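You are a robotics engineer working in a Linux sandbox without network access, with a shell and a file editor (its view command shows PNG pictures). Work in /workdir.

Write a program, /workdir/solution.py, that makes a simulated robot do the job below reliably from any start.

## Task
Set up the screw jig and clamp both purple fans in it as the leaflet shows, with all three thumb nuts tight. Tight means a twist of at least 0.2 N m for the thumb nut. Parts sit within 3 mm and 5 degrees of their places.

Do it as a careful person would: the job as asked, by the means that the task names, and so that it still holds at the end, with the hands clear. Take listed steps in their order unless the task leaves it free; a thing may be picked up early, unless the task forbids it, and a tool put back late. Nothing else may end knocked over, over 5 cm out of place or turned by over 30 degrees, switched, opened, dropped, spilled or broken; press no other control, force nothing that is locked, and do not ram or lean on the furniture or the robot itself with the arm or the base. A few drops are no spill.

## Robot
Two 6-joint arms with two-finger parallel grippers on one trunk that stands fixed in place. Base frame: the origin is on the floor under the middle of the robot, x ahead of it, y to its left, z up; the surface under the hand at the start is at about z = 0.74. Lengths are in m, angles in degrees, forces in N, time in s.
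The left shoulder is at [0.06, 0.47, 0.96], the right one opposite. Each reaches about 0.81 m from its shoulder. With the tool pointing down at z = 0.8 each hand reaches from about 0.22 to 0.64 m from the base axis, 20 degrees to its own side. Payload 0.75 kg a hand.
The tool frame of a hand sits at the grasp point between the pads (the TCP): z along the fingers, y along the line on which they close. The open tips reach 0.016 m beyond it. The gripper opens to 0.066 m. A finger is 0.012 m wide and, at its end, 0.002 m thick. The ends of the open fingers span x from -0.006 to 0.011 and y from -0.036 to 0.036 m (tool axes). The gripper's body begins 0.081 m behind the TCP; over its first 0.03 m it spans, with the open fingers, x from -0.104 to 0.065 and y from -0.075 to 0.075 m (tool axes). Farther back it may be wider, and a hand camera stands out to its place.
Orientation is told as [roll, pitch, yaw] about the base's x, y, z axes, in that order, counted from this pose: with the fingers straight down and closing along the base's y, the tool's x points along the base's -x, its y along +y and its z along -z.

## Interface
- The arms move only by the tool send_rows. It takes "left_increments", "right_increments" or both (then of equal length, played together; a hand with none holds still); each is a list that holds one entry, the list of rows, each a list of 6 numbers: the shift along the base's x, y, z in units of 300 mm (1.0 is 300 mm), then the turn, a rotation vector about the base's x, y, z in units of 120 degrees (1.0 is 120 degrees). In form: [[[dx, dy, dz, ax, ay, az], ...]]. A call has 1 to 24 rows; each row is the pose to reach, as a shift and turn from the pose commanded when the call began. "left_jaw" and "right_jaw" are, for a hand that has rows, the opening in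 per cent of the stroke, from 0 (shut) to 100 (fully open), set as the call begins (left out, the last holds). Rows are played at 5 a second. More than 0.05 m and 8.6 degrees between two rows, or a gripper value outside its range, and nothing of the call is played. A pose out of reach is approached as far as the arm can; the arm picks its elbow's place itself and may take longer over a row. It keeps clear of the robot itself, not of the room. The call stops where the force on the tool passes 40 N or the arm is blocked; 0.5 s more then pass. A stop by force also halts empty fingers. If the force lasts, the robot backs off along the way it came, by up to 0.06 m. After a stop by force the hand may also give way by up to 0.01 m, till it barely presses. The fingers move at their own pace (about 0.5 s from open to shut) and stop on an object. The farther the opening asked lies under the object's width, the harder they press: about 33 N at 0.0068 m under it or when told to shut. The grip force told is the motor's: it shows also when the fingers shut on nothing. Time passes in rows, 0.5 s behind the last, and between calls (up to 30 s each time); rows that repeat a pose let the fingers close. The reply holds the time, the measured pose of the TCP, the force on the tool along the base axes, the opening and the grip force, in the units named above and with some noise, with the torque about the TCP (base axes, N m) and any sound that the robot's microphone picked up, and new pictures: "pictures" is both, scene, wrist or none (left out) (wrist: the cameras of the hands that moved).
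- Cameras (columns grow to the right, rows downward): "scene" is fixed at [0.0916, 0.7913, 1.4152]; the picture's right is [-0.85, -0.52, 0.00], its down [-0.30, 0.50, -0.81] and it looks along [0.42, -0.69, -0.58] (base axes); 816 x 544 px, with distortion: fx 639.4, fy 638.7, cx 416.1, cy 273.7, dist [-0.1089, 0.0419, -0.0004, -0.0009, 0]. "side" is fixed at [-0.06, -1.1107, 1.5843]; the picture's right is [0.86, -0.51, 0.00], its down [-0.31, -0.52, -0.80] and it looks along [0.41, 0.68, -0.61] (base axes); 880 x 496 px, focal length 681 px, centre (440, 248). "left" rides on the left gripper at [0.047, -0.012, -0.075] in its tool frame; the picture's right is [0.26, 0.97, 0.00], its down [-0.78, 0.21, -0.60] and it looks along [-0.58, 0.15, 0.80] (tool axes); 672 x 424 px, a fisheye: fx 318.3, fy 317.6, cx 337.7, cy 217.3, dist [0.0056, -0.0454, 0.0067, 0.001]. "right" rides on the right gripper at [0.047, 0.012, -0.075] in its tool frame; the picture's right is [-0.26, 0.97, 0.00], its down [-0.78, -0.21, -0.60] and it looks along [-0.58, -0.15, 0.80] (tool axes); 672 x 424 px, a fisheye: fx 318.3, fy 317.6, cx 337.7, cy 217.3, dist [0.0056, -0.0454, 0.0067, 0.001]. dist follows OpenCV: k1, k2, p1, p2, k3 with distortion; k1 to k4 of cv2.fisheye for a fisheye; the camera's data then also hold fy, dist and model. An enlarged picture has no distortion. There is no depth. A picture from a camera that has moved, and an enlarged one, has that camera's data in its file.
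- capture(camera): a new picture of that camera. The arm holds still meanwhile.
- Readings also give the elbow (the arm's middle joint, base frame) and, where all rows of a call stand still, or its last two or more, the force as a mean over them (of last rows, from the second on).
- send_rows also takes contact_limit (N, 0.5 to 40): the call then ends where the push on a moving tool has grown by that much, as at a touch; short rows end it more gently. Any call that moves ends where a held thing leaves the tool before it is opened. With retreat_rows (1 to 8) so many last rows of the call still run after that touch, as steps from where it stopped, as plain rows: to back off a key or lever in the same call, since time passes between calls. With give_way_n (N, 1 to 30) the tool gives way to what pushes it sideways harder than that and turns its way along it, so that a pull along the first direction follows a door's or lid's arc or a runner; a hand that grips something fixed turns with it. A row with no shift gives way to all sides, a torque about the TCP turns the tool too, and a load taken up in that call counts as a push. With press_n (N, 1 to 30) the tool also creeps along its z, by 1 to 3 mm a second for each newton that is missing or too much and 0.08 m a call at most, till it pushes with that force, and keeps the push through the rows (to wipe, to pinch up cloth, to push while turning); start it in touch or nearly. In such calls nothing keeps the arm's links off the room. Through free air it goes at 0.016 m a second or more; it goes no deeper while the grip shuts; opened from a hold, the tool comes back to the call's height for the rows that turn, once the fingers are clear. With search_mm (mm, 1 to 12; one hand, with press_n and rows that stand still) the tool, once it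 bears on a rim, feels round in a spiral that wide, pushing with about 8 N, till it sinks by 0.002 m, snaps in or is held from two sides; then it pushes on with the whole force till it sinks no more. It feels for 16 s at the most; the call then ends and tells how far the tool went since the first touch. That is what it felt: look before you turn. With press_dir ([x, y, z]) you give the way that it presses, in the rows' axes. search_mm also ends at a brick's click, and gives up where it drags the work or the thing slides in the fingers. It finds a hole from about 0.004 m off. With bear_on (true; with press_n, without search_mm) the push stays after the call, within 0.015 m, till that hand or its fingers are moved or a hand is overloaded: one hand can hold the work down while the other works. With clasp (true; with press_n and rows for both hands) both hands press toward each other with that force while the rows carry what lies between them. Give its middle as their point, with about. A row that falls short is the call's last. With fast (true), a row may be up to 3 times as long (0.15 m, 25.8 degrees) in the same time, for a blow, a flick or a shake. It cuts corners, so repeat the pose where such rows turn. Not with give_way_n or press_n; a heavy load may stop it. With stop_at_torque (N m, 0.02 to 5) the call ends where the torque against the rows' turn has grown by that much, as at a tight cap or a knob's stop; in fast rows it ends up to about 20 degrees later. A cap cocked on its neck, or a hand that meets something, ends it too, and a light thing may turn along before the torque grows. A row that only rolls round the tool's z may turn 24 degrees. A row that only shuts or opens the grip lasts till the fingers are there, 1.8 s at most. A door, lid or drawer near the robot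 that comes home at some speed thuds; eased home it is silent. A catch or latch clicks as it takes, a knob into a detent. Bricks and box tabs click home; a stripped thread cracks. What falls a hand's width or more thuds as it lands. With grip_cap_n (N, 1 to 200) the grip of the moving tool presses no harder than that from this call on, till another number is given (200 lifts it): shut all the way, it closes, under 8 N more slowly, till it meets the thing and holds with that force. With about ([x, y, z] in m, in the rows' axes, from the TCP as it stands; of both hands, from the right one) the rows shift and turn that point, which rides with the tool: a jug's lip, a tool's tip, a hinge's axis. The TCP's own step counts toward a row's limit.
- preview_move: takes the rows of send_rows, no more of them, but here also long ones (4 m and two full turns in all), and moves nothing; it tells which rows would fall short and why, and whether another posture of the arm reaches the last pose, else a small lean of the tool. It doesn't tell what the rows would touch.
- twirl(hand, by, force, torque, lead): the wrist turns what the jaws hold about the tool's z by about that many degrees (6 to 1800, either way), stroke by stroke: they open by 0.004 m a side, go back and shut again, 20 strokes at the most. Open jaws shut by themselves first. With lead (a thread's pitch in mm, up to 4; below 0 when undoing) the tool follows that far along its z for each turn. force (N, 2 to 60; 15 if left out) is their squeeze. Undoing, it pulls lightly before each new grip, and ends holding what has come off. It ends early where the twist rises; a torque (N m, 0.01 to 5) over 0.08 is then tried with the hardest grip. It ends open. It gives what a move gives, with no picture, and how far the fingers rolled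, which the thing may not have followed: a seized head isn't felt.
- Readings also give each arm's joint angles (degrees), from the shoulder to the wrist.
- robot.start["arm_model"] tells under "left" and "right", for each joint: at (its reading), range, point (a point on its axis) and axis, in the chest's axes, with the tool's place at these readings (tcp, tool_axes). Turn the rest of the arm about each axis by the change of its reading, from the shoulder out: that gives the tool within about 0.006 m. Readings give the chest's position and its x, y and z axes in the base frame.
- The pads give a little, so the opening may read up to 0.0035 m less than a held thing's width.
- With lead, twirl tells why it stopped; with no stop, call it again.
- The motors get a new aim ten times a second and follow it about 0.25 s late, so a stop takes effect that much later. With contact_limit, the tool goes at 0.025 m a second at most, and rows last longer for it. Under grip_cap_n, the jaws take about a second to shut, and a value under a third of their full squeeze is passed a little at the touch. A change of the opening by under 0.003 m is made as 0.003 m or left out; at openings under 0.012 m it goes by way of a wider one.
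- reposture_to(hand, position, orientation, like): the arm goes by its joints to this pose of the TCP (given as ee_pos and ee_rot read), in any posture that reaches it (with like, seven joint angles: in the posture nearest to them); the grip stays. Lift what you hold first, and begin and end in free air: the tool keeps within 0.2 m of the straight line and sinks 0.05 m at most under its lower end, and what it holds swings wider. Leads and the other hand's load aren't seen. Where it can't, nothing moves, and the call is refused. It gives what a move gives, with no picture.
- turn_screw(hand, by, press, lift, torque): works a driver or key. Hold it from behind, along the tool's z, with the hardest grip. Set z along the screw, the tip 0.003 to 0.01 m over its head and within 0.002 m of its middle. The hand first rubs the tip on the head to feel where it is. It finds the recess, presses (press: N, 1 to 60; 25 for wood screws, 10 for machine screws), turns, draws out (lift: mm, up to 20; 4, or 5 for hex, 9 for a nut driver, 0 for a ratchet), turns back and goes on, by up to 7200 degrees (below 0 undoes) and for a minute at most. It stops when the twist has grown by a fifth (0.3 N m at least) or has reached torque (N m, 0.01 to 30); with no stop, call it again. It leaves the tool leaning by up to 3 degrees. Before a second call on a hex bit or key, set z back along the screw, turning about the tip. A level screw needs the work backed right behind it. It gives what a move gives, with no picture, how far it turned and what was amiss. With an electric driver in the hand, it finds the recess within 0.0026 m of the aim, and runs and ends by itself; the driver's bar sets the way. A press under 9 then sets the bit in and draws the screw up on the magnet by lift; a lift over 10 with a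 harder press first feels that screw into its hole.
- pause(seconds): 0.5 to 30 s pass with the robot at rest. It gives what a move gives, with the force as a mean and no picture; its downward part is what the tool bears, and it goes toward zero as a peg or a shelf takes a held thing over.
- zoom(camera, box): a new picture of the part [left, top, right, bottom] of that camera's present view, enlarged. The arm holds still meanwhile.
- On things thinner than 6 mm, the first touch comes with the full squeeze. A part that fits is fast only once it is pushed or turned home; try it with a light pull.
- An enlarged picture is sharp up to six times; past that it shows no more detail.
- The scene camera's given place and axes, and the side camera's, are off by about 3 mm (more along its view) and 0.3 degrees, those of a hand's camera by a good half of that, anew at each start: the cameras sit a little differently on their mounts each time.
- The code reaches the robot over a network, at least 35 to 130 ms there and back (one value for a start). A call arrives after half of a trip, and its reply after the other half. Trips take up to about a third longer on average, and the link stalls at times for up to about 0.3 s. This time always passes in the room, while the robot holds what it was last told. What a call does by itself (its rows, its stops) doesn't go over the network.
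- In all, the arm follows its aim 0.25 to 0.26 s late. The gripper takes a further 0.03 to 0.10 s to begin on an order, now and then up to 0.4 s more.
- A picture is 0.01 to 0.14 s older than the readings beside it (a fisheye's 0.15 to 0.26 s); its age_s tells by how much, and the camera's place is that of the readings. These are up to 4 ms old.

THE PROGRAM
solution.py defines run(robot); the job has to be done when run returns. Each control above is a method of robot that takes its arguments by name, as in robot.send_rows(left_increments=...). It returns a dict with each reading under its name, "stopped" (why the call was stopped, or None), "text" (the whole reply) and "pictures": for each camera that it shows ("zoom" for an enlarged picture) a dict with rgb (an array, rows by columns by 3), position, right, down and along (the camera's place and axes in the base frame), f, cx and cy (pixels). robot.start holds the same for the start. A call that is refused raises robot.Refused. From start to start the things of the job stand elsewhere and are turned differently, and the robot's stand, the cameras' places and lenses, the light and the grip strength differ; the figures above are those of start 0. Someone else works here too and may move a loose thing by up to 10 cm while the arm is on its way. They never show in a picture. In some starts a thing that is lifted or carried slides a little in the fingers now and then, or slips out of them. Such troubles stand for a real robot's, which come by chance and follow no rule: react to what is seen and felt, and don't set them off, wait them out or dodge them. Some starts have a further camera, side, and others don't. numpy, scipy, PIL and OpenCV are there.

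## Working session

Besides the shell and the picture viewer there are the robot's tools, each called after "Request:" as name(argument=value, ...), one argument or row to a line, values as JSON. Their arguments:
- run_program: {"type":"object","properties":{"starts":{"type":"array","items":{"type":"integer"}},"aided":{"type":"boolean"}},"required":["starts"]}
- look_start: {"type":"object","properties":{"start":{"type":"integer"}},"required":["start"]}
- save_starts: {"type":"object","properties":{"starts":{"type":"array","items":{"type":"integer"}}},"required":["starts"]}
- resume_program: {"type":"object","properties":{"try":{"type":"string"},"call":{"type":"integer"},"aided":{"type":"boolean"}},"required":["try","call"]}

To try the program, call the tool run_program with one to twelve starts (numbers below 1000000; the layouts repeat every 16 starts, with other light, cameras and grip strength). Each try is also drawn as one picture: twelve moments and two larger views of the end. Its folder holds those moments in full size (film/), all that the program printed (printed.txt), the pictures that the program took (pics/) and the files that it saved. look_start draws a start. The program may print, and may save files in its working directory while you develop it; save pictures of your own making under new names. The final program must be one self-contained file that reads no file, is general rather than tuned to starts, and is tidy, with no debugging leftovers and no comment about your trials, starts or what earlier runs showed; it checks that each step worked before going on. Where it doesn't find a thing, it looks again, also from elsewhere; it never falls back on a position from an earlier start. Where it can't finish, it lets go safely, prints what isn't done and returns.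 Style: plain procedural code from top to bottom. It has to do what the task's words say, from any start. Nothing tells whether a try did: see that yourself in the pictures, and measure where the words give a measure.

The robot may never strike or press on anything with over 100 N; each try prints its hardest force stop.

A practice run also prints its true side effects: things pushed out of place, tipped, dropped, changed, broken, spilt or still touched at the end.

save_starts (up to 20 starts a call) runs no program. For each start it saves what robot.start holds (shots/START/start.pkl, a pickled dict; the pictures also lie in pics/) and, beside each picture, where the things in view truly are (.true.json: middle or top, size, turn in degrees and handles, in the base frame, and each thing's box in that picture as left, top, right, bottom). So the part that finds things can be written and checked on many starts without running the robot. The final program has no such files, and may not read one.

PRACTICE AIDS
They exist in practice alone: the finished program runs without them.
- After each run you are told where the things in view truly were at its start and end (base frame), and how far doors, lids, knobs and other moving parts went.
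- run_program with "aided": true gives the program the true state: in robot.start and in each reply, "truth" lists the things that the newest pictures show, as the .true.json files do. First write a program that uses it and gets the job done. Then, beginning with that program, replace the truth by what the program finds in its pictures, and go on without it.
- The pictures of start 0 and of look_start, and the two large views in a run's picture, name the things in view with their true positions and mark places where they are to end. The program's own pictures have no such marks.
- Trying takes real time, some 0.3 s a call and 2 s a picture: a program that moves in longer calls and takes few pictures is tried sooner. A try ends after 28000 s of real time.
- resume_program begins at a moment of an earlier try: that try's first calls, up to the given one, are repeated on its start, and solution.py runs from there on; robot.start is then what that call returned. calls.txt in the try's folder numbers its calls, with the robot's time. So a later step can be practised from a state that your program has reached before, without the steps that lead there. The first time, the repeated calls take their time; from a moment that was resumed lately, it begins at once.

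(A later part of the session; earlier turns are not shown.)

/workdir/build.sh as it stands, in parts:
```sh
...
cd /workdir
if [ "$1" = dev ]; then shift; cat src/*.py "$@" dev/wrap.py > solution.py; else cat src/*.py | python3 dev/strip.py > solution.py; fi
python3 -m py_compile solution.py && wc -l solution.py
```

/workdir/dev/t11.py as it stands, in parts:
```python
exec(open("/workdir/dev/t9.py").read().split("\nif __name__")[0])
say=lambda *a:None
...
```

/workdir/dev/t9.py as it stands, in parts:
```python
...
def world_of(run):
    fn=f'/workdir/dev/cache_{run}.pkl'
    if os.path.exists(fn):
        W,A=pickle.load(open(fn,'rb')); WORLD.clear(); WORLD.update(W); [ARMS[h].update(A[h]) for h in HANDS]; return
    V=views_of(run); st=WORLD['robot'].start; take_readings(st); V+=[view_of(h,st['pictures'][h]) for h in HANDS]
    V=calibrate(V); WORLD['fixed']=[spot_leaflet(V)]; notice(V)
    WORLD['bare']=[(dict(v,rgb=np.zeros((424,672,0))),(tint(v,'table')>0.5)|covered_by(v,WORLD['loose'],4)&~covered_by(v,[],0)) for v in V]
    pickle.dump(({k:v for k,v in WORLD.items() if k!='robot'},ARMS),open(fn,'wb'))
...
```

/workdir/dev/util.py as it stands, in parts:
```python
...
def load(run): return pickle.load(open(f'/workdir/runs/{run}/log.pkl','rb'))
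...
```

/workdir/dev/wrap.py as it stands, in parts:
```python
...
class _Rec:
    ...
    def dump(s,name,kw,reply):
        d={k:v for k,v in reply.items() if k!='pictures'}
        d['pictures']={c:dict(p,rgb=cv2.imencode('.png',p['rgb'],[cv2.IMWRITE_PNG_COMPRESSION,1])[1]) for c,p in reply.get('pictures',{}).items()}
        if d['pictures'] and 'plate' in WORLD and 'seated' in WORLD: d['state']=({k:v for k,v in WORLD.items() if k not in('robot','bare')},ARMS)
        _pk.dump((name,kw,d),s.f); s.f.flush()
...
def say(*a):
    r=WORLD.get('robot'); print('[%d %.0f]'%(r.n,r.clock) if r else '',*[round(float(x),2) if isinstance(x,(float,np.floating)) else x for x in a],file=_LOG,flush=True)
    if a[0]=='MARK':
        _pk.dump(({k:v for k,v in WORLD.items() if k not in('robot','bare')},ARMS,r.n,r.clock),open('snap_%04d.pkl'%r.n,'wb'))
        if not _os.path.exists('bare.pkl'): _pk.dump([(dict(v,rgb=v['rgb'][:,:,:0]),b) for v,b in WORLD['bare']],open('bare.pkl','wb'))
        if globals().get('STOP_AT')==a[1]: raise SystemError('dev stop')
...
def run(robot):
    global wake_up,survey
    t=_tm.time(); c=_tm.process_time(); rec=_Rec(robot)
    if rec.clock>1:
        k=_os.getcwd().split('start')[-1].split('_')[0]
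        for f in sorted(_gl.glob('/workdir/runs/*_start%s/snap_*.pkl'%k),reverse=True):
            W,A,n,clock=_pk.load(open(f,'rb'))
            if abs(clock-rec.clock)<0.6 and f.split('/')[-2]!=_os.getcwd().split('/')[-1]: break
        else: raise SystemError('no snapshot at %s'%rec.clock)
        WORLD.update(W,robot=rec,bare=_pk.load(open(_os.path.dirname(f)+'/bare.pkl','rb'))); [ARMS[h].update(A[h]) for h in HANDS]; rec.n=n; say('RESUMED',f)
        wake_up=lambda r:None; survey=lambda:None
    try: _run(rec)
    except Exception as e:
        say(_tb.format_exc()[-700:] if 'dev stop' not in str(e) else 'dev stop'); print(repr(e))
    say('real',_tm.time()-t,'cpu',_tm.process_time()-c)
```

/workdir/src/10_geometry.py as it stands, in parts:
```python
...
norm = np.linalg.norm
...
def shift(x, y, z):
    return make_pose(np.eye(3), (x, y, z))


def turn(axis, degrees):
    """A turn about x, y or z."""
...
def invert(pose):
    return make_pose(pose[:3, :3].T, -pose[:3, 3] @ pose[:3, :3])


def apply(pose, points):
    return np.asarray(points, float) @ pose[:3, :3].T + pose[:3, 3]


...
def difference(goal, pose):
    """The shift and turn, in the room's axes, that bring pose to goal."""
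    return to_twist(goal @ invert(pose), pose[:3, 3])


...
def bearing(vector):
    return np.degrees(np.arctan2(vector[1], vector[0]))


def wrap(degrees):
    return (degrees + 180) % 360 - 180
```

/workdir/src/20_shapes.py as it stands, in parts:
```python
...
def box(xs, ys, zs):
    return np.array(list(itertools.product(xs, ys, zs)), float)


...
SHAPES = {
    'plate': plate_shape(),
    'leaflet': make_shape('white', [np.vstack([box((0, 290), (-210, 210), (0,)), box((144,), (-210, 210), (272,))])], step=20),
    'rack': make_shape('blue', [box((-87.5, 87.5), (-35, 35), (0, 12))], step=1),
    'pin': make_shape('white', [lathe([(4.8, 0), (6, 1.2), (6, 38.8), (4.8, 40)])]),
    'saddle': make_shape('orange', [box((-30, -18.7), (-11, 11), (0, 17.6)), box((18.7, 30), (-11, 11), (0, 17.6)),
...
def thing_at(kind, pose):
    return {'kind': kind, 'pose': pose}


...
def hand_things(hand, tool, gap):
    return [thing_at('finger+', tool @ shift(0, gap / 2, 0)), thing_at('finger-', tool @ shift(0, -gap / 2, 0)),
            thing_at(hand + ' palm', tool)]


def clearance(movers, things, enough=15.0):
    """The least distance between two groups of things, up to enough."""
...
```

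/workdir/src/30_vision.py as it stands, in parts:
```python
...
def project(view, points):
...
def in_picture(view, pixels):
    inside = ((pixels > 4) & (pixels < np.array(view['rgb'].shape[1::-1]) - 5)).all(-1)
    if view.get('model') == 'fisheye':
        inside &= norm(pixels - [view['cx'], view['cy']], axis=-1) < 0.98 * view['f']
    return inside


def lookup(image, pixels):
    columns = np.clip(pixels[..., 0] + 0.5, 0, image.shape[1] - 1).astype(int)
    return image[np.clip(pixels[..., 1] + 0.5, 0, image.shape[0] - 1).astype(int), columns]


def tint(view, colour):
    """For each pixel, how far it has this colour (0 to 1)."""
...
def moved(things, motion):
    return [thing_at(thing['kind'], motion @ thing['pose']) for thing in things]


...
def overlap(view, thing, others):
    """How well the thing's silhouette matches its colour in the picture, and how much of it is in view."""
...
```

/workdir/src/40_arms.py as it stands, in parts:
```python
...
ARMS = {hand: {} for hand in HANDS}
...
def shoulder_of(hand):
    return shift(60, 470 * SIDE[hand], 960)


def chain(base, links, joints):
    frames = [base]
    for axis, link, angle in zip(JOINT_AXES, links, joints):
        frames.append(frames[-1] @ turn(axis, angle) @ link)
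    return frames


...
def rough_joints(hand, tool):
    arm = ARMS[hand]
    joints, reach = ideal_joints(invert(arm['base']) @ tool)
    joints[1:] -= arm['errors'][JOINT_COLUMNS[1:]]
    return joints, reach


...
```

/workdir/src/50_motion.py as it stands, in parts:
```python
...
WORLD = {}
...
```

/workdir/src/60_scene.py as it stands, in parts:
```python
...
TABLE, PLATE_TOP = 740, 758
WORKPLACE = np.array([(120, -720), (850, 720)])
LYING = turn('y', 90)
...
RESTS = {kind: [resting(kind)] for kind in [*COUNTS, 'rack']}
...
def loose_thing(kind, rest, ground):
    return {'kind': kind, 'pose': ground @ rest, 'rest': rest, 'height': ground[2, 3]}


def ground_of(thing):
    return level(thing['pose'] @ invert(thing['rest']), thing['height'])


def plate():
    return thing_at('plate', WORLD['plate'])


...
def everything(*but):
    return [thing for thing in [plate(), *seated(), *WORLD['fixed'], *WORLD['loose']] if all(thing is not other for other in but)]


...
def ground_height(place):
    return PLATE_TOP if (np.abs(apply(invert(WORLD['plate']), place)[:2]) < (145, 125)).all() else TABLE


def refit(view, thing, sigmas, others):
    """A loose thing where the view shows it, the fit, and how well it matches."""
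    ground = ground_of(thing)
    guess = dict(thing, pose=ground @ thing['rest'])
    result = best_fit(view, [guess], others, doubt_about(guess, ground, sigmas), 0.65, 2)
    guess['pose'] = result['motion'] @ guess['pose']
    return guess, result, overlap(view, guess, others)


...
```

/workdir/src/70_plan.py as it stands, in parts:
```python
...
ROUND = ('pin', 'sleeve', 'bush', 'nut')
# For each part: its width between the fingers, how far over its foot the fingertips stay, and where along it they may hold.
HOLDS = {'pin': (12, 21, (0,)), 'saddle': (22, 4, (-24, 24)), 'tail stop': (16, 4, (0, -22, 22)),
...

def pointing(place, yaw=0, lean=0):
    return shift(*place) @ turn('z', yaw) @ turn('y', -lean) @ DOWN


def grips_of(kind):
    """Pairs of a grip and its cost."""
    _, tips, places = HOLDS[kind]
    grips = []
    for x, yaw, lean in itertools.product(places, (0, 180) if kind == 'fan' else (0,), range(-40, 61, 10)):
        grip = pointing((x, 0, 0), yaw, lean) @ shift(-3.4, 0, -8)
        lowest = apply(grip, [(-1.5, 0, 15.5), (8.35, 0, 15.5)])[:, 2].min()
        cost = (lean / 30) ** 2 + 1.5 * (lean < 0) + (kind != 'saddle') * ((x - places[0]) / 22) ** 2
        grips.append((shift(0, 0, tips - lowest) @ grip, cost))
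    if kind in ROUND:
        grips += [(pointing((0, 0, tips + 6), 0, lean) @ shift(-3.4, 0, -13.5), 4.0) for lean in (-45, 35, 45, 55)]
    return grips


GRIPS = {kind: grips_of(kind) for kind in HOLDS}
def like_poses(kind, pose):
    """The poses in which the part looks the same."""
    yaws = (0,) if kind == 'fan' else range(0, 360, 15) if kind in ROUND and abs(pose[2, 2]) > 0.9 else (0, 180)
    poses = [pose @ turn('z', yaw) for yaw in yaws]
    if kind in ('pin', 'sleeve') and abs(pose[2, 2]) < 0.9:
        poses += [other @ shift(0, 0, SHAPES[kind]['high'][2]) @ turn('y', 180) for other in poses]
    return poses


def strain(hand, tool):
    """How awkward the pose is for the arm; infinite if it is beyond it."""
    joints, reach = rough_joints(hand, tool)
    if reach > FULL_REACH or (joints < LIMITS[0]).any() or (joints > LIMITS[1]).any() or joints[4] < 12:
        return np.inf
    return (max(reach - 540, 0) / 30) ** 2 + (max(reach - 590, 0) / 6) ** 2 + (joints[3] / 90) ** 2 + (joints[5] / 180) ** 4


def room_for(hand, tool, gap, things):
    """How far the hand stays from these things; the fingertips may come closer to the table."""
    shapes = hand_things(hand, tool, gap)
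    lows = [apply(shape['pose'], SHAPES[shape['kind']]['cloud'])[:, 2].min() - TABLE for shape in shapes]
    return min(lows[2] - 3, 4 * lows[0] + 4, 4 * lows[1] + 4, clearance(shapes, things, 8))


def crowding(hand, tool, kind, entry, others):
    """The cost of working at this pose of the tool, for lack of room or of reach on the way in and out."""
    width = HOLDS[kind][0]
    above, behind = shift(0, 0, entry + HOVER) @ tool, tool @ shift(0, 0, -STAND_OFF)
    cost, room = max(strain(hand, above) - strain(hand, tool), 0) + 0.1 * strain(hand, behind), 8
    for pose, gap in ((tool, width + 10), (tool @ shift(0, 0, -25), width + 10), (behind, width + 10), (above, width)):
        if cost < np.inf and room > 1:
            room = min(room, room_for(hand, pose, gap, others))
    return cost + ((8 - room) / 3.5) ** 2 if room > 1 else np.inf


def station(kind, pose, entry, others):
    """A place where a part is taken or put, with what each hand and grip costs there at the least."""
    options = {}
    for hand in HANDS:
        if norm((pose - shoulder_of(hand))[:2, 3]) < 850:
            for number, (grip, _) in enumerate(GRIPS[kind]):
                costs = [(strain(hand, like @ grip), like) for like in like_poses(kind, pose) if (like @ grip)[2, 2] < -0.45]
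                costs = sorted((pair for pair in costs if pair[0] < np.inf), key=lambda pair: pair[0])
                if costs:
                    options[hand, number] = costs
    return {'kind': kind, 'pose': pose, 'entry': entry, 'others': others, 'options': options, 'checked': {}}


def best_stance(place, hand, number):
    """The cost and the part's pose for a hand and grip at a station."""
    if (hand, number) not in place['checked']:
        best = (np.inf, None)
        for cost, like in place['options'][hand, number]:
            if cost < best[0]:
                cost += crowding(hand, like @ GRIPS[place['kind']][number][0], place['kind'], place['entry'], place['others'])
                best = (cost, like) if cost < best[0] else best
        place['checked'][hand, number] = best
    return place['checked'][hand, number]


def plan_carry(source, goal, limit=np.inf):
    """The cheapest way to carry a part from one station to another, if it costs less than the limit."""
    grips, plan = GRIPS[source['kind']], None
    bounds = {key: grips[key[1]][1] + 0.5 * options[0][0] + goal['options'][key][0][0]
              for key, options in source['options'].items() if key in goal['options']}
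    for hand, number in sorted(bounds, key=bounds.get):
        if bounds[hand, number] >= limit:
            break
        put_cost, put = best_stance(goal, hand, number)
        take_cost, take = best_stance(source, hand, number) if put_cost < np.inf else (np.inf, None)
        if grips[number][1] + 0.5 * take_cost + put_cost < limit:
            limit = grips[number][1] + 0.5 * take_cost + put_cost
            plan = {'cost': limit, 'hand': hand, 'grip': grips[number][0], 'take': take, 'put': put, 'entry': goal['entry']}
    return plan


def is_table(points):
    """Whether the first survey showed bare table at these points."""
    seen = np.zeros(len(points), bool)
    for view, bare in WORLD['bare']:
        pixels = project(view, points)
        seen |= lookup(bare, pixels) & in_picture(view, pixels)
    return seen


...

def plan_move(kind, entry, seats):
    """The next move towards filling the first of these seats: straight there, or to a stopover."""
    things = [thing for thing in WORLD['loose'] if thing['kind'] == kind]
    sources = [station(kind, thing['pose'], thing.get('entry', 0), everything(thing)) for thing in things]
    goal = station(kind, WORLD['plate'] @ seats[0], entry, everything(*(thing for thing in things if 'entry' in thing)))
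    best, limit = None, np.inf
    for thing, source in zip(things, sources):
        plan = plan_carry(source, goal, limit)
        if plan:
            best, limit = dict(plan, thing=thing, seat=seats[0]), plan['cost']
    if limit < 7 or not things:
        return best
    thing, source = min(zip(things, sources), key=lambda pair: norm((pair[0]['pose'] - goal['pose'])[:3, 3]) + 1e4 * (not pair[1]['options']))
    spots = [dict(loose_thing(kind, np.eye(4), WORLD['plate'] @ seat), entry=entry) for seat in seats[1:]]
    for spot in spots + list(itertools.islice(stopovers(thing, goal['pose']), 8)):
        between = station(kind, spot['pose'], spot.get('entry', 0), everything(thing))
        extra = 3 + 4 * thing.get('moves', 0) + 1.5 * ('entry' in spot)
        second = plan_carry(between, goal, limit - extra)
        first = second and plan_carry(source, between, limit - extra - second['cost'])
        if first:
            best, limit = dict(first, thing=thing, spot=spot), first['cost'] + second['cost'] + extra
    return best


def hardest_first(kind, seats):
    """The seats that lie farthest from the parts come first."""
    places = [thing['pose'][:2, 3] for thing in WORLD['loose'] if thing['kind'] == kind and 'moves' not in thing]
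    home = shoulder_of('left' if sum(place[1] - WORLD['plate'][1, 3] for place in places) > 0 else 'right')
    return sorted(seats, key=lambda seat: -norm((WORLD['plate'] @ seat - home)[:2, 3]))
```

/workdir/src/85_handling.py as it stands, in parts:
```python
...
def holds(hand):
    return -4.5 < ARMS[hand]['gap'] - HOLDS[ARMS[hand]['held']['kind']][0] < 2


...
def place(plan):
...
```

```bash
cd /workdir && python3 - <<'EOF'
import re
s=open('src/70_plan.py').read()
a=s.index('# For each part: its width'); b=s.index('def pointing')
s=s[:a]+'''# For each part: its width between the fingers, and its holds. A hold tells where along the part
# it lies, how far over the part's foot the fingertips stay, and what it costs.
WIDTHS = {'pin': 12, 'saddle': 22, 'tail stop': 16, 'fan': 36, 'sleeve': 20, 'bridge': 30, 'bush': 15, 'clamp bar': 42, 'nut': 28.3}
HOLDS = {'pin': [(0, 21, 0), (0, 28, 1.5)], 'saddle': [(-24, 4, 0), (24, 4, 0)],
         'tail stop': [(0, 4, 0), (-22, 4, 1), (22, 4, 1)], 'fan': [(-64, 11, 0), (-80, 11, 0.5)],
         'sleeve': [(0, 13, 0)], 'bridge': [(0, 1.5, 0), (-25, 1.5, 1.5), (25, 1.5, 1.5)], 'bush': [(0, 12, 0)],
         'clamp bar': [(0, 1, 0), (-20, 1, 0.8), (20, 1, 0.8), (-40, 1, 3), (-58, 1, 8)], 'nut': [(0, 7.5, 0)]}
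# For each step of the leaflet: the part, the height over its seat at which it enters, and its seats on the plate.
STEPS = [('pin', 12, [shift(x, 92.3, -12) for x in (-99.3, -24.7, 24.7, 99.3)]),
         ('saddle', 12, [shift(x, -61.5, 0) for x in (-62, 62)]),
         ('tail stop', 12, [shift(0, -96.5, 0)]),
         ('fan', 26, [shift(x, 55, 0) @ turn('z', 90) for x in (-62, 62)]),
         ('sleeve', 57, [shift(x, -61.5, 0) for x in (-118, 118)]),
         ('bridge', 24.5, [shift(0, -61.5, 32.5)]),
         ('bush', 9.5, [shift(x, -61.5, 33) for x in (-72.5, -51.5, 51.5, 72.5)]),
         ('clamp bar', 22.5, [shift(0, 55, 42.2)]),
         ('nut', 14.5, [shift(-118, -61.5, 42.5), shift(118, -61.5, 42.5), shift(0, 55, 50.2)])]
FULL_REACH, CRUISE, HOVER, STAND_OFF, OPEN_BY = 602, 895, 10, 55, 10


'''+s[b:]
a=s.index('def grips_of'); b=s.index('GRIPS = ')
s=s[:a]+'''def grips_of(kind):
    """Pairs of a grip and its cost."""
    grips = []
    leans = (-40, -20, 0, 10, 20, 30, 40, 45, 50, 55, 60)
    for (x, tips, cost), yaw, lean in itertools.product(HOLDS[kind], (0, 180) if kind == 'fan' else (0,), leans):
        grip = pointing((x, 0, 0), yaw, lean) @ shift(-3.4, 0, -8)
        lowest = apply(grip, [(-1.5, 0, 15.5), (8.35, 0, 15.5)])[:, 2].min()
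        grips.append((shift(0, 0, tips - lowest) @ grip, cost + (lean / 30) ** 2 + 1.5 * (lean < 0)))
    if kind in ROUND:
        grips += [(pointing((0, 0, HOLDS[kind][0][1] + 5), 0, lean) @ shift(-3.4, 0, -13.5), 8.0) for lean in (-45, 35, 45, 55)]
    return grips


'''+s[b:]
s=s.replace('range(0, 360, 15) if kind in ROUND','range(0, 360, 12) if kind in ROUND')
s=s.replace('width = HOLDS[kind][0]','width = WIDTHS[kind]').replace('width + 10','width + OPEN_BY')
a=s.index('def is_table'); b=s.index('def plan_move')
s=s[:a]+'''def best_grips(place, count):
    """The cheapest hands and grips at a station, with their costs."""
    grips, best = GRIPS[place['kind']], []
    for hand, number in sorted(place['options'], key=lambda key: grips[key[1]][1] + place['options'][key][0][0]):
        cost = grips[number][1] + best_stance(place, hand, number)[0]
        if cost < np.inf and len(best) < count:
            best.append((cost, hand, grips[number][0]))
        if len(best) == count:
            break
    return best


def is_free(spot, others):
    """Whether a part can be set down there: on the bare table or the plate, and clear of the other things."""
    low, high = SHAPES[spot['kind']]['low'] - 12, SHAPES[spot['kind']]['high'] + 12
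    foot = apply(spot['pose'], box(np.linspace(low[0], high[0], 7), np.linspace(low[1], high[1], 3), (0,)))
    if spot['height'] == TABLE:
        ground = lookup(WORLD['table'], (foot[:, :2] - WORKPLACE[0]) / CELL).all()
    else:
        ground = (np.abs(apply(invert(WORLD['plate']), foot)[:, :2]) < (145, 86)).all()
    return ground and clearance([spot], others[1:], 15) >= 15 and clearance(moved([spot], shift(0, 0, 11)), others[:1], 10) >= 10


def stopovers(thing, ends):
    """Free spots for the part on its way between two stations, those that suit the grips at both ends first."""
    kind, rest, others = thing['kind'], RESTS[thing['kind']][0], everything(thing)
    yaws = (0,) if kind in ROUND else range(0, 360 if kind == 'fan' else 180, 15)
    x, y, yaw = (values.ravel() for values in np.meshgrid(range(210, 640, 20), range(-440, 441, 20), yaws))
    costs = 0.002 * np.hypot(x - ends[1]['pose'][0, 3], y - ends[1]['pose'][1, 3])
    for end in ends:
        options = [np.full(len(x), np.inf)]
        for (cost, hand, grip), like in itertools.product(best_grips(end, 6), like_poses(kind, rest)):
            tool = shift(0, 0, TABLE) @ invert(shoulder_of(hand)) @ like @ grip
            wrist, shoulder = apply(like @ grip, (0, 0, -200)), shoulder_of(hand)[:3, 3]
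            flat = complex(*wrist[:2]) * np.exp(1j * np.radians(yaw)) + x + 1j * y - complex(*shoulder[:2])
            reach = np.hypot(np.abs(flat), wrist[2] + TABLE - shoulder[2])
            askew = wrap(yaw + bearing(tool[:3, 1]) - 90 - np.angle(flat, deg=True))
            options.append(cost + (np.maximum(np.abs(reach - 430) - 100, 0) / 30) ** 2 + (askew / 90) ** 2)
        costs = costs + np.min(options, 0)
    found = []
    for i in np.argsort(costs)[:min(2500, np.isfinite(costs).sum())]:
        spot = loose_thing(kind, rest, shift(x[i], y[i], ground_height((x[i], y[i], TABLE))) @ turn('z', yaw[i]))
        if all(norm(difference(spot['pose'], other)) > 35 for other in found) and is_free(spot, others):
            found.append(spot['pose'])
            yield spot


'''+s[b:]
a=s.index("    thing, source = min(zip(things, sources)"); b=s.index('def hardest_first')
s=s[:a]+'''    pairs = [pair for pair in zip(things, sources) if best_grips(pair[1], 1)]
    for thing, source in sorted(pairs, key=lambda pair: norm((pair[0]['pose'] - goal['pose'])[:3, 3]))[:2]:
        spots = [dict(loose_thing(kind, np.eye(4), WORLD['plate'] @ seat), entry=entry) for seat in seats[1:] if 'entry' not in thing]
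        for count, spot in enumerate(itertools.chain(spots if kind != 'nut' else [], stopovers(thing, (source, goal)))):
            if count > (6 if best else 25):
                break
            between = station(kind, spot['pose'], spot.get('entry', 0), everything(thing))
            extra = 3 + 4 * thing.get('moves', 0) + 1.5 * ('entry' in spot)
            second = plan_carry(between, goal, limit - extra)
            first = second and plan_carry(source, between, limit - extra - second['cost'])
            if first:
                best, limit = dict(first, thing=thing, spot=spot), first['cost'] + second['cost'] + extra
    return best


'''+s[b:]
s=s.replace("            tool = shift(0, 0, TABLE) @ invert(shoulder_of(hand)) @ like @ grip\n","").replace("bearing(tool[:3, 1]) - 90","bearing((like @ grip)[:3, 1]) - 90")
open('src/70_plan.py','w').write(s)

s=open('src/60_scene.py').read()
s=s.replace("WORKPLACE = np.array([(120, -720), (850, 720)])","WORKPLACE, CELL = np.array([(120, -720), (850, 720)]), 5")
s+='''

def map_table(views):
    """A grid over the workplace that tells where the table is."""
    x, y = np.meshgrid(*(np.arange(low, high, CELL) for low, high in WORKPLACE.T))
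    points, bare = np.stack([x, y, 0 * x + TABLE], -1), np.zeros(x.shape, bool)
    for view in views:
        pixels = project(view, points)
        bare |= (lookup(tint(view, 'table'), pixels) > 0.5) & in_picture(view, pixels)
    labels = ndimage.label(ndimage.binary_opening(bare, iterations=2))[0]
    cells = np.argwhere(labels == 1 + np.bincount(labels.ravel())[1:].argmax())[:, ::-1].astype(np.int32)
    top = cv2.fillConvexPoly(np.zeros(x.shape, np.uint8), cv2.convexHull(cells), 1) > 0
    near = np.zeros(x.shape, bool)
    for thing in WORLD['loose']:
        shape = SHAPES[thing['kind']]
        local = apply(invert(thing['pose']), points)
        near |= ((local > shape['low'] - 30) & (local < shape['high'] + 30)).all(-1)
    return top & (bare | near)
'''
open('src/60_scene.py','w').write(s)
s=open('src/80_survey.py').read()
s=s[:s.index("    WORLD['bare']")]+"    WORLD['table'] = map_table(views)\n"
open('src/80_survey.py','w').write(s)
s=open('dev/t9.py').read()
s=re.sub(r"    WORLD\['bare'\]=.*\n","    WORLD['table']=map_table(V)\n",s)
open('dev/t9.py','w').write(s)
s=open('dev/wrap.py').read()
s=re.sub(r"        if not _os.path.exists\('bare.pkl'\).*\n","",s).replace(",bare=_pk.load(open(_os.path.dirname(f)+'/bare.pkl','rb'))","")
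s=s.replace("d['state']=({k:v for k,v in WORLD.items() if k not in('robot','bare')},ARMS)","d['state']=({k:v for k,v in WORLD.items() if k not in('robot','table')},ARMS)")
s=s.replace("'cpu',_tm.process_time()-c)","'cpu',_tm.process_time()-c,'MB',__import__('resource').getrusage(0).ru_maxrss//1024)")
open('dev/wrap.py','w').write(s)
EOF
rm dev/cache_*.pkl; (python3 dev/t9.py 011_start3 011_start4 011_start6 > /tmp/a.txt 2>&1 &  python3 dev/t9.py 011_start8 011_start18 011_start14 > /tmp/b.txt 2>&1; wait); cat /tmp/a.txt /tmp/b.txt | grep -v "plate \[" | cut -c1-260
```

```text
===== 011_start3
pin R 1.8 lean40 x0 r512/539 | R 4.1 lean45 x0 r559/576 | NONE | L 5.3 lean55 x0 r536/570
saddle R 3.2 lean30 x-24 r405/561 | R 1.4 lean10 x-24 r347/528
tail stop R 1.7 lean10 x0 r526/554
fan L>seat 6.3 lean40 x-80 r466/575 | R 7.2 lean45 x-80 r579/483 | L 6.3 lean40 x-80 r449/575
sleeve R 3.7 lean40 x0 r517/576 | R 0.0 lean0 x0 r339/532
bridge R 1.1 lean20 x0 r491/559
bush R 4.6 lean30 x0 r584/455 | L>(370,20,740) 0.0 lean0 x0 r478/542 | R 2.6 lean10 x0 r547/542 | L 3.6 lean30 x0 r422/543 | L 3.7 lean20 x0 r366/562
clamp bar none
nut R 2.6 lean45 x0 r542/548 | L 0.6 lean20 x0 r516/537 | R 0.0 lean0 x0 r380/535
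16 s
===== 011_start4
pin L 2.3 lean40 x0 r509/555 | L 1.4 lean30 x0 r456/546 | L 0.2 lean10 x0 r376/546 | L 0.0 lean0 x0 r253/522
saddle R 4.2 lean40 x-24 r484/561 | R 1.5 lean10 x-24 r396/546
tail stop R 2.1 lean20 x0 r304/549
fan NONE | L 3.1 lean20 x-64 r581/568
sleeve R 5.0 lean40 x0 r522/581 | R 0.1 lean10 x0 r331/516
bridge R 1.8 lean30 x0 r424/556
bush L>(330,20,740) 0.0 lean0 x0 r452/516 | R 4.5 lean40 x0 r545/541 | L>(330,20,740) 0.0 lean0 x0 r380/516 | R 4.2 lean30 x0 r466/563 | L 4.1 lean30 x0 r484/558 | L 4.1 lean30 x0 r341/555
clamp bar NONE
nut R 3.4 lean45 x0 r540/566 | R 3.5 lean45 x0 r438/561 | R 0.2 lean10 x0 r273/518
31 s
===== 011_start6
pin R 1.5 lean30 x0 r487/560 | R 3.5 lean45 x0 r540/567 | NONE | L 3.6 lean45 x0 r538/571
saddle R 2.8 lean30 x-24 r490/554 | R 1.3 lean0 x-24 r412/542
tail stop R 1.6 lean10 x0 r441/549
fan L>seat 5.3 lean40 x-80 r482/562 | R 6.9 lean40 x-80 r584/487 | L 5.4 lean30 x-80 r449/580
sleeve R 3.3 lean40 x0 r536/570 | R 0.0 lean0 x0 r434/524
bridge R 1.7 lean20 x0 r482/552
bush R 2.6 lean10 x0 r497/518 | R 5.8 lean45 x0 r572/508 | L 3.6 lean30 x0 r485/531 | L 3.3 lean20 x0 r288/550
clamp bar R 11.4 lean50 x-40 r361/585
nut R 2.5 lean40 x0 r534/554 | R 2.4 lean40 x0 r409/554 | none
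11 s
===== 011_start8
pin L 2.0 lean40 x0 r529/545 | L 1.2 lean30 x0 r435/537 | L 0.5 lean20 x0 r360/547 | none
saddle R 1.6 lean10 x-24 r333/550 | R 1.3 lean0 x24 r353/514
tail stop none
fan NONE | NONE
sleeve R 1.5 lean30 x0 r492/556 | R 0.0 lean0 x0 r338/442
bridge R 0.3 lean10 x0 r486/517
bush R 5.1 lean40 x0 r573/483 | L>(370,40,740) 0.0 lean0 x0 r485/535 | R 2.9 lean20 x0 r527/528 | L>(330,20,740) 0.0 lean0 x0 r456/531 | R 2.6 lean10 x0 r531/469 | none
clamp bar R 0.6 lean20 x0 r412/545
nut R 1.8 lean30 x0 r408/557 | R 0.5 lean20 x0 r384/537 | R 0.0 lean0 x0 r285/446
33 s
===== 011_start18
pin R 1.0 lean30 x0 r424/542 | L>(350,120,740) 0.0 lean0 x0 r406/453 | R 2.6 lean40 x0 r527/562 | L 2.7 lean40 x0 r504/561 | L 1.3 lean30 x0 r386/541
saddle R 3.3 lean20 x-24 r365/575 | R 1.3 lean0 x-24 r425/536
tail stop R 1.6 lean10 x0 r542/550
fan NONE | L 0.5 lean20 x-64 r465/540
sleeve R 3.5 lean40 x0 r517/573 | R 0.0 lean0 x0 r337/515
bridge R 0.7 lean20 x0 r436/548
bush R 3.5 lean30 x0 r545/444 | L 3.7 lean30 x0 r440/541 | L 2.6 lean10 x0 r340/529 | L 2.6 lean10 x0 r229/515
clamp bar R 5.5 lean45 x-20 r455/576
nut R 3.0 lean40 x0 r466/563 | R 2.2 lean40 x0 r460/546 | R 0.0 lean0 x0 r349/519
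20 s
===== 011_start14
pin L>(390,120,740) 0.0 lean0 x0 r415/484 | R 3.5 lean45 x0 r517/570 | NONE | L 3.5 lean45 x0 r506/566 | L 1.7 lean30 x0 r350/559
saddle R>(370,20,740) 0.0 lean0 x-24 r444/544 | L 1.3 lean0 x-24 r533/542 | R 2.3 lean20 x-24 r526/558
tail stop R 3.8 lean30 x0 r524/569
fan L 7.9 lean45 x-80 r401/578 | none
sleeve R>(370,40,740) 0.2 lean10 x0 r350/545 | L 0.0 lean0 x0 r537/523 | R 0.5 lean10 x0 r344/550
bridge R 3.7 lean40 x0 r455/573
bush L 3.6 lean30 x0 r461/550 | L 3.7 lean30 x0 r385/540 | L 2.6 lean10 x0 r296/532 | L 6.3 lean50 x0 r568/528
clamp bar R>(430,-140,740) 0.1 lean0 x0 r546/478 | L 10.3 lean45 x-40 r546/588
nut R>(370,40,740) 0.1 lean10 x0 r349/545 | L 0.0 lean0 x0 r537/527 | R 6.1 lean55 x0 r532/583 | none
16 s
```

```bash
cd /workdir && cat > dev/t12.py <<'EOF'
exec(open("/workdir/dev/t9.py").read().split("\nif __name__")[0])
say=lambda *a:None
def lean(g): return round(np.degrees(np.arctan2(-g[2,0],-g[2,2])))
def dbg(run,kind,si):
    world_of(run)
    for kk,entry,seats in STEPS:
        if kk==kind: break
        WORLD['seated']+=[thing_at(kk,s) for s in seats]; WORLD['loose']=[t for t in WORLD['loose'] if t['kind']!=kk]
    print('==',run,kind,'leaflet',WORLD['fixed'][0]['pose'][:2,3],bearing(WORLD['fixed'][0]['pose'][:3,0]).round())
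    for nm,st in [('goal',station(kind,WORLD['plate']@seats[si],entry,everything()))]+[('src%s'%t['pose'][:2,3].round(),station(kind,t['pose'],0,everything(t))) for t in WORLD['loose'] if t['kind']==kind][:2]:
        print(nm,len(st['options']),[(h[0],lean(g),round(apply(g,(3.4,0,8))[0]),round(c,1)) for c,h,g in best_grips(st,6)])
        if not best_grips(st,1):
            for (h,n),o in sorted(st['options'].items(),key=lambda a:a[1][0][0])[:5]:
                g=GRIPS[kind][n][0]; tool=o[0][1]@g; w=WIDTHS[kind]
                print('   ',h,lean(g),round(o[0][0],1),[[(t['kind'],round(clearance(hand_things(h,p,gap),[t],8),1)) for t in st['others'] if clearance(hand_things(h,p,gap),[t],8)<2] for p,gap in ((tool,w+10),(tool@shift(0,0,-25),w+10),(tool@shift(0,0,-55),w+10),(shift(0,0,st['entry']+10)@tool,w))],strain(h,tool@shift(0,0,-55)))
dbg('011_start3','pin',1); dbg('011_start6','pin',1); dbg('011_start4','fan',1); dbg('011_start8','fan',1); dbg('011_start18','fan',1); dbg('011_start4','clamp bar',0)
EOF
python3 dev/t12.py | cut -c1-250
```

```text
== 011_start3 pin leaflet [790.64 -32.32] 18.0
goal 1 []
    right 55 1.3 [[], [('plate', np.float64(0.7))], [], []] inf
src[483. 113.] 36 [('l', 0, 0, np.float64(0.1)), ('l', 10, 0, np.float64(0.1)), ('l', 20, 0, np.float64(0.4)), ('l', 30, 0, np.float64(1.0)), ('l', 0, 0, np.float64(1.6)), ('l', 10, 0, np.float64(1.6))]
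src[359. 164.] 42 [('l', 0, 0, np.float64(0.0)), ('l', 10, 0, np.float64(0.1)), ('l', 20, 0, np.float64(0.4)), ('l', 30, 0, np.float64(1.4)), ('l', 0, 0, np.float64(1.5)), ('l', 10, 0, np.float64(1.6))]
== 011_start6 pin leaflet [ 745.5  -114.83] -2.0
goal 6 []
    right 55 1.0 [[], [('plate', np.float64(0.7))], [], []] inf
    right 50 1.3 [[], [], [('plate', np.float64(0.7))], [('plate', np.float64(0.3))]] inf
    right 50 1.4 [[], [], [('plate', np.float64(0.7))], [('plate', np.float64(0.3))]] inf
    right 55 1.4 [[('plate', np.float64(-4.2))], [('plate', np.float64(-5.7))], [('plate', np.float64(-2.0))], [('plate', np.float64(-6.6))]] 0.8355480168618503
    right 60 1.5 [[('plate', np.float64(-3.6))], [('plate', np.float64(-5.7))], [('plate', np.float64(-2.6))], [('plate', np.float64(-4.9))]] 1.3998984752675205
src[334.  39.] 52 [('l', 0, 0, np.float64(0.0)), ('l', 10, 0, np.float64(0.1)), ('r', 10, 0, np.float64(0.4)), ('r', 20, 0, np.float64(0.4)), ('l', 20, 0, np.float64(0.4)), ('r', 30, 0, np.float64(1.0))]
src[365. -46.] 50 [('r', 0, 0, np.float64(0.0)), ('r', 10, 0, np.float64(0.1)), ('r', 20, 0, np.float64(0.4)), ('l', 20, 0, np.float64(0.5)), ('r', 30, 0, np.float64(1.0)), ('l', 30, 0, np.float64(1.0))]
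== 011_start4 fan leaflet [732.95 -49.53] 0.0
goal 0 []
src[597. 201.] 28 [('l', 0, -64, np.float64(0.0)), ('l', 10, -64, np.float64(0.1)), ('l', 0, -64, np.float64(0.5)), ('l', 0, -80, np.float64(0.5)), ('l', 20, -64, np.float64(0.5)), ('l', 10, -80, np.float64(0.6))]
== 011_start8 fan leaflet [ 722.42 -127.88] 4.0
goal 10 [('r', 30, -64, np.float64(6.2)), ('r', 30, -80, np.float64(5.9)), ('r', 40, -64, np.float64(6.2)), ('r', 40, -80, np.float64(6.3)), ('r', 45, -64, np.float64(6.6)), ('r', 45, -80, np.float64(6.5))]
src[611. 131.] 23 [('l', 10, -64, np.float64(0.3)), ('l', 20, -64, np.float64(0.5)), ('l', 10, -80, np.float64(0.6)), ('l', 20, -80, np.float64(1.0)), ('l', 30, -64, np.float64(1.3)), ('l', 0, -80, np.float64(1.4))]
src[697. 265.] 10 [('l', 10, -64, np.float64(0.2)), ('l', 20, -64, np.float64(0.4)), ('l', 10, -80, np.float64(0.6)), ('l', 20, -80, np.float64(0.9)), ('l', 30, -64, np.float64(1.0)), ('l', 0, -80, np.float64(1.5))]
== 011_start18 fan leaflet [691.34  26.65] -5.0
goal 24 [('r', 20, -64, np.float64(0.5)), ('r', 10, -64, np.float64(1.1)), ('r', 10, -80, np.float64(1.0)), ('r', 20, -80, np.float64(2.1)), ('r', 30, -64, np.float64(3.2)), ('r', 30, -80, np.float64(3.4))]
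src[605. 225.] 26 [('l', 0, -64, np.float64(0.0)), ('l', 10, -64, np.float64(0.1)), ('l', 0, -80, np.float64(0.5)), ('l', 20, -64, np.float64(0.5)), ('l', 0, -64, np.float64(0.6)), ('l', 10, -80, np.float64(0.6))]
src[585. 351.] 25 [('l', 0, -64, np.float64(0.0)), ('l', 10, -64, np.float64(0.1)), ('l', 0, -80, np.float64(0.5)), ('l', 20, -64, np.float64(0.5)), ('l', 10, -80, np.float64(0.6)), ('l', 0, -64, np.float64(0.7))]
== 011_start4 clamp bar leaflet [732.95 -49.53] 0.0
goal 50 [('l', 30, 0, np.float64(1.1)), ('l', 20, 0, np.float64(1.7)), ('l', 20, -20, np.float64(1.6)), ('l', 30, -20, np.float64(1.9)), ('l', 40, 0, np.float64(2.1)), ('l', 30, 20, np.float64(2.3))]
src[ 523. -282.] 55 []
    right 0 0.0 [[], [], [], []] 0.0003822239397295134
    right 0 0.0 [[], [], [], []] 0.00040544938897319263
    right 0 0.0 [[], [], [], []] 0.0004342501087314615
    right 0 0.0 [[], [], [], []] 0.00047014788471975576
    right 0 0.0 [[], [], [], []] 0.0005101601575139
```

```bash
cd /workdir && python3 - <<'EOF'
s=open('src/70_plan.py').read()
a=s.index('def crowding'); b=s.index('def station')
s=s[:a]+'''def crowding(hand, tool, place, taking):
    """The cost of working at this pose of the tool, for lack of room or of reach on the way in and out."""
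    width, above = WIDTHS[place['kind']], shift(0, 0, place['entry'] + HOVER) @ tool
    empty = [backed_off(tool, share) if taking else shift(0, 0, share * LET_GO) @ tool for share in (0.5, 1)]
    cost, room = max(strain(hand, above) - strain(hand, tool), 0) + 0.1 * strain(hand, empty[1]), 8
    for pose, gap in [(pose, width + OPEN_BY) for pose in (tool, *empty)] + [(above, width)]:
        if cost < np.inf and room > 1:
            room = min(room, room_for(hand, pose, gap, place['others']))
    return cost + (max(6 - room, 0) / 2.5) ** 2 if room > 1 else np.inf


'''+s[b:]
s=s.replace('''def room_for(''','''def backed_off(tool, share=1.0):
    """The pose from which the hand comes down on a part."""
    return shift(0, 0, share * 20) @ tool @ shift(0, 0, -share * 35)


def room_for(''')
s=s.replace("HOVER, STAND_OFF, OPEN_BY = 602, 895, 10, 55, 10","HOVER, LET_GO, OPEN_BY = 602, 10, 30, 10").replace("FULL_REACH, CRUISE,","FULL_REACH,")
s=s.replace('''def best_stance(place, hand, number):
    """The cost and the part's pose for a hand and grip at a station."""
    if (hand, number) not in place['checked']:''','''def best_stance(place, hand, number, taking):
    """The cost and the part's pose for a hand and grip that take it from a station, or put it there."""
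    if (hand, number, taking) not in place['checked']:''')
s=s.replace("like @ GRIPS[place['kind']][number][0], place['kind'], place['entry'], place['others'])","like @ GRIPS[place['kind']][number][0], place, taking)")
s=s.replace("place['checked'][hand, number]","place['checked'][hand, number, taking]")
s=s.replace("best_stance(goal, hand, number)","best_stance(goal, hand, number, False)").replace("best_stance(source, hand, number)","best_stance(source, hand, number, True)")
s=s.replace("def best_grips(place, count):","def best_grips(place, count, taking):").replace("best_stance(place, hand, number)[0]","best_stance(place, hand, number, taking)[0]")
s=s.replace("if cost < np.inf and len(best) < count:","if cost < np.inf:")
s=s.replace("best_grips(end, 6)","best_grips(end, 6, end is ends[0])").replace("best_grips(pair[1], 1)","best_grips(pair[1], 1, True)")
open('src/70_plan.py','w').write(s)
s=open('src/60_scene.py').read()
s=s.replace('''    return guess, result, overlap(view, guess, others)''','''    return dict(guess, pose=ground_of(guess) @ thing['rest']), result, overlap(view, guess, others)''')
open('src/60_scene.py','w').write(s)
s=open('dev/t12.py').read()
s=s.replace("best_grips(st,6)","best_grips(st,6,nm!='goal')").replace("best_grips(st,1)","best_grips(st,1,nm!='goal')").replace("round(c,1)","float(round(c,1))")
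s=s[:s.index("dbg('011")]+'''
ims=[]
for r in ('011_start4','011_start8','011_start18'):
    world_of(r); im=np.dstack([WORLD['table']*120]*3).astype(np.uint8); im=cv2.resize(im,None,fx=3,fy=3,interpolation=0)
    for t in everything():
        cv2.polylines(im,[cv2.convexHull(((apply(t['pose'],SHAPES[t['kind']]['cloud'])[:,:2]-WORKPLACE[0])/CELL*3).astype(np.int32))],True,(255,255,0))
    ims.append(im[::-1]); print(r,ARMS['left']['base'][:3,3],ARMS['right']['base'][:3,3],WORLD['plate'][:2,3])
cv2.imwrite('v/a.png',np.hstack(ims))
world_of('011_start4'); P=WORLD['plate']@STEPS[3][2][1]
print([(lean(g),rough_joints('right',P@g)[1].round(),rough_joints('right',P@g)[0].round()) for g,c in GRIPS['fan'] if rough_joints('right',P@g)[1]<612])
'''
open('dev/t12.py','w').write(s)
EOF
rm dev/cache_*.pkl; (python3 dev/t9.py 011_start3 011_start4 011_start6 > /tmp/a.txt 2>&1 &  python3 dev/t9.py 011_start8 011_start18 011_start14 > /tmp/b.txt 2>&1; wait); cat /tmp/a.txt /tmp/b.txt | grep  "====\|NONE\|Error\|fan\|clamp" | cut -c1-200; python3 dev/t12.py
```

```text
===== 011_start3
fan L>seat 5.7 lean45 x-80 r444/568 | R 6.2 lean45 x-80 r579/483 | L 5.8 lean40 x-80 r466/575
clamp bar none
===== 011_start4
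fan NONE | L 3.1 lean20 x-64 r581/568
clamp bar R>(330,-60,740) 0.0 lean0 x0 r505/500 | L 1.2 lean30 x0 r495/542
===== 011_start6
fan L>seat 4.7 lean40 x-80 r482/562 | R 5.9 lean40 x-80 r584/487 | L 4.9 lean30 x-80 r449/580
clamp bar R 10.9 lean50 x-40 r361/585
===== 011_start8
fan NONE | NONE
clamp bar R 0.6 lean20 x0 r412/545
===== 011_start18
fan NONE | L 0.5 lean20 x-64 r466/540
clamp bar R 5.6 lean45 x-20 r455/576
===== 011_start14
fan L 7.4 lean45 x-80 r401/578 | none
clamp bar R>(430,-140,740) 0.1 lean0 x0 r547/478 | L 9.5 lean45 x-40 r546/588
011_start4 [ 66.23 459.62 959.23] [  60.03 -478.32  962.1 ] [527.95  -3.53]
011_start8 [ 73.71 481.86 962.53] [  50.58 -462.61  961.06] [487.42 -93.88]
011_start18 [ 52.91 458.66 960.3 ] [  72.62 -475.92  956.12] [497.34   0.65]
[(45, np.float64(606.0), array([ 32.,  82., -79.,  38.,  62., -67.])), (50, np.float64(599.0), array([ 31.,  75., -62.,  48.,  54., -79.])), (55, np.float64(594.0), array([ 31.,  74., -56.,  57.,  51., -88.])), (60, np.float64(591.0), array([ 30.,  74., -53.,  66.,  50., -96.])), (-40, np.float64(611.0), array([ 33.,  81., -79.,  33.,  64., 116.])), (40, np.float64(604.0), array([ 32.,  76., -70.,  34.,  61., -68.])), (45, np.float64(597.0), array([ 31.,  72., -59.,  43.,  55., -76.])), (50, np.float64(590.0), array([ 30.,  71., -53.,  51.,  52., -85.])), (55, np.float64(585.0), array([ 29.,  70., -49.,  60.,  50., -93.])), (60, np.float64(582.0), array([  28.,   71.,  -46.,   69.,   50., -101.])), (-40, np.float64(601.0), array([ 32.,  74., -64.,  36.,  59., 110.]))]
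```

View /workdir/v/a.png

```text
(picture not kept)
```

```bash
cd /workdir && python3 -c "
import pickle; s=pickle.load(open('shots/4/start.pkl','rb')); m=s['arm_model']['right']; print([ (j.get('range')) for j in (m['joints'] if 'joints' in m else m) ])" ; python3 - <<'EOF'
s=open('/workdir/src/70_plan.py').read()
print(s[s.index('def strain'):s.index('def best_grips')][-2600:])
EOF
```

```text
max(strain(hand, above) - strain(hand, tool), 0) + 0.1 * strain(hand, empty[1]), 8
    for pose, gap in [(pose, width + OPEN_BY) for pose in (tool, *empty)] + [(above, width)]:
        if cost < np.inf and room > 1:
            room = min(room, room_for(hand, pose, gap, place['others']))
    return cost + (max(6 - room, 0) / 2.5) ** 2 if room > 1 else np.inf


def station(kind, pose, entry, others):
    """A place where a part is taken or put, with what each hand and grip costs there at the least."""
    options = {}
    for hand in HANDS:
        if norm((pose - shoulder_of(hand))[:2, 3]) < 850:
            for number, (grip, _) in enumerate(GRIPS[kind]):
                costs = [(strain(hand, like @ grip), like) for like in like_poses(kind, pose) if (like @ grip)[2, 2] < -0.45]
                costs = sorted((pair for pair in costs if pair[0] < np.inf), key=lambda pair: pair[0])
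                if costs:
                    options[hand, number] = costs
    return {'kind': kind, 'pose': pose, 'entry': entry, 'others': others, 'options': options, 'checked': {}}


def best_stance(place, hand, number, taking):
    """The cost and the part's pose for a hand and grip that take it from a station, or put it there."""
    if (hand, number, taking) not in place['checked']:
        best = (np.inf, None)
        for cost, like in place['options'][hand, number]:
            if cost < best[0]:
                cost += crowding(hand, like @ GRIPS[place['kind']][number][0], place, taking)
                best = (cost, like) if cost < best[0] else best
        place['checked'][hand, number, taking] = best
    return place['checked'][hand, number, taking]


def plan_carry(source, goal, limit=np.inf):
    """The cheapest way to carry a part from one station to another, if it costs less than the limit."""
    grips, plan = GRIPS[source['kind']], None
    bounds = {key: grips[key[1]][1] + 0.5 * options[0][0] + goal['options'][key][0][0]
              for key, options in source['options'].items() if key in goal['options']}
    for hand, number in sorted(bounds, key=bounds.get):
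        if bounds[hand, number] >= limit:
            break
        put_cost, put = best_stance(goal, hand, number, False)
        take_cost, take = best_stance(source, hand, number, True) if put_cost < np.inf else (np.inf, None)
        if grips[number][1] + 0.5 * take_cost + put_cost < limit:
            limit = grips[number][1] + 0.5 * take_cost + put_cost
            plan = {'cost': limit, 'hand': hand, 'grip': grips[number][0], 'take': take, 'put': put, 'entry': goal['entry']}
    return plan


Traceback (most recent call last):
  File "<string>", line 2, in <module>
    import pickle; s=pickle.load(open('shots/4/start.pkl','rb')); m=s['arm_model']['right']; print([ (j.get('range')) for j in (m['joints'] if 'joints' in m else m) ])
                                                                                                      ^^^^^
AttributeError: 'str' object has no attribute 'get'
```

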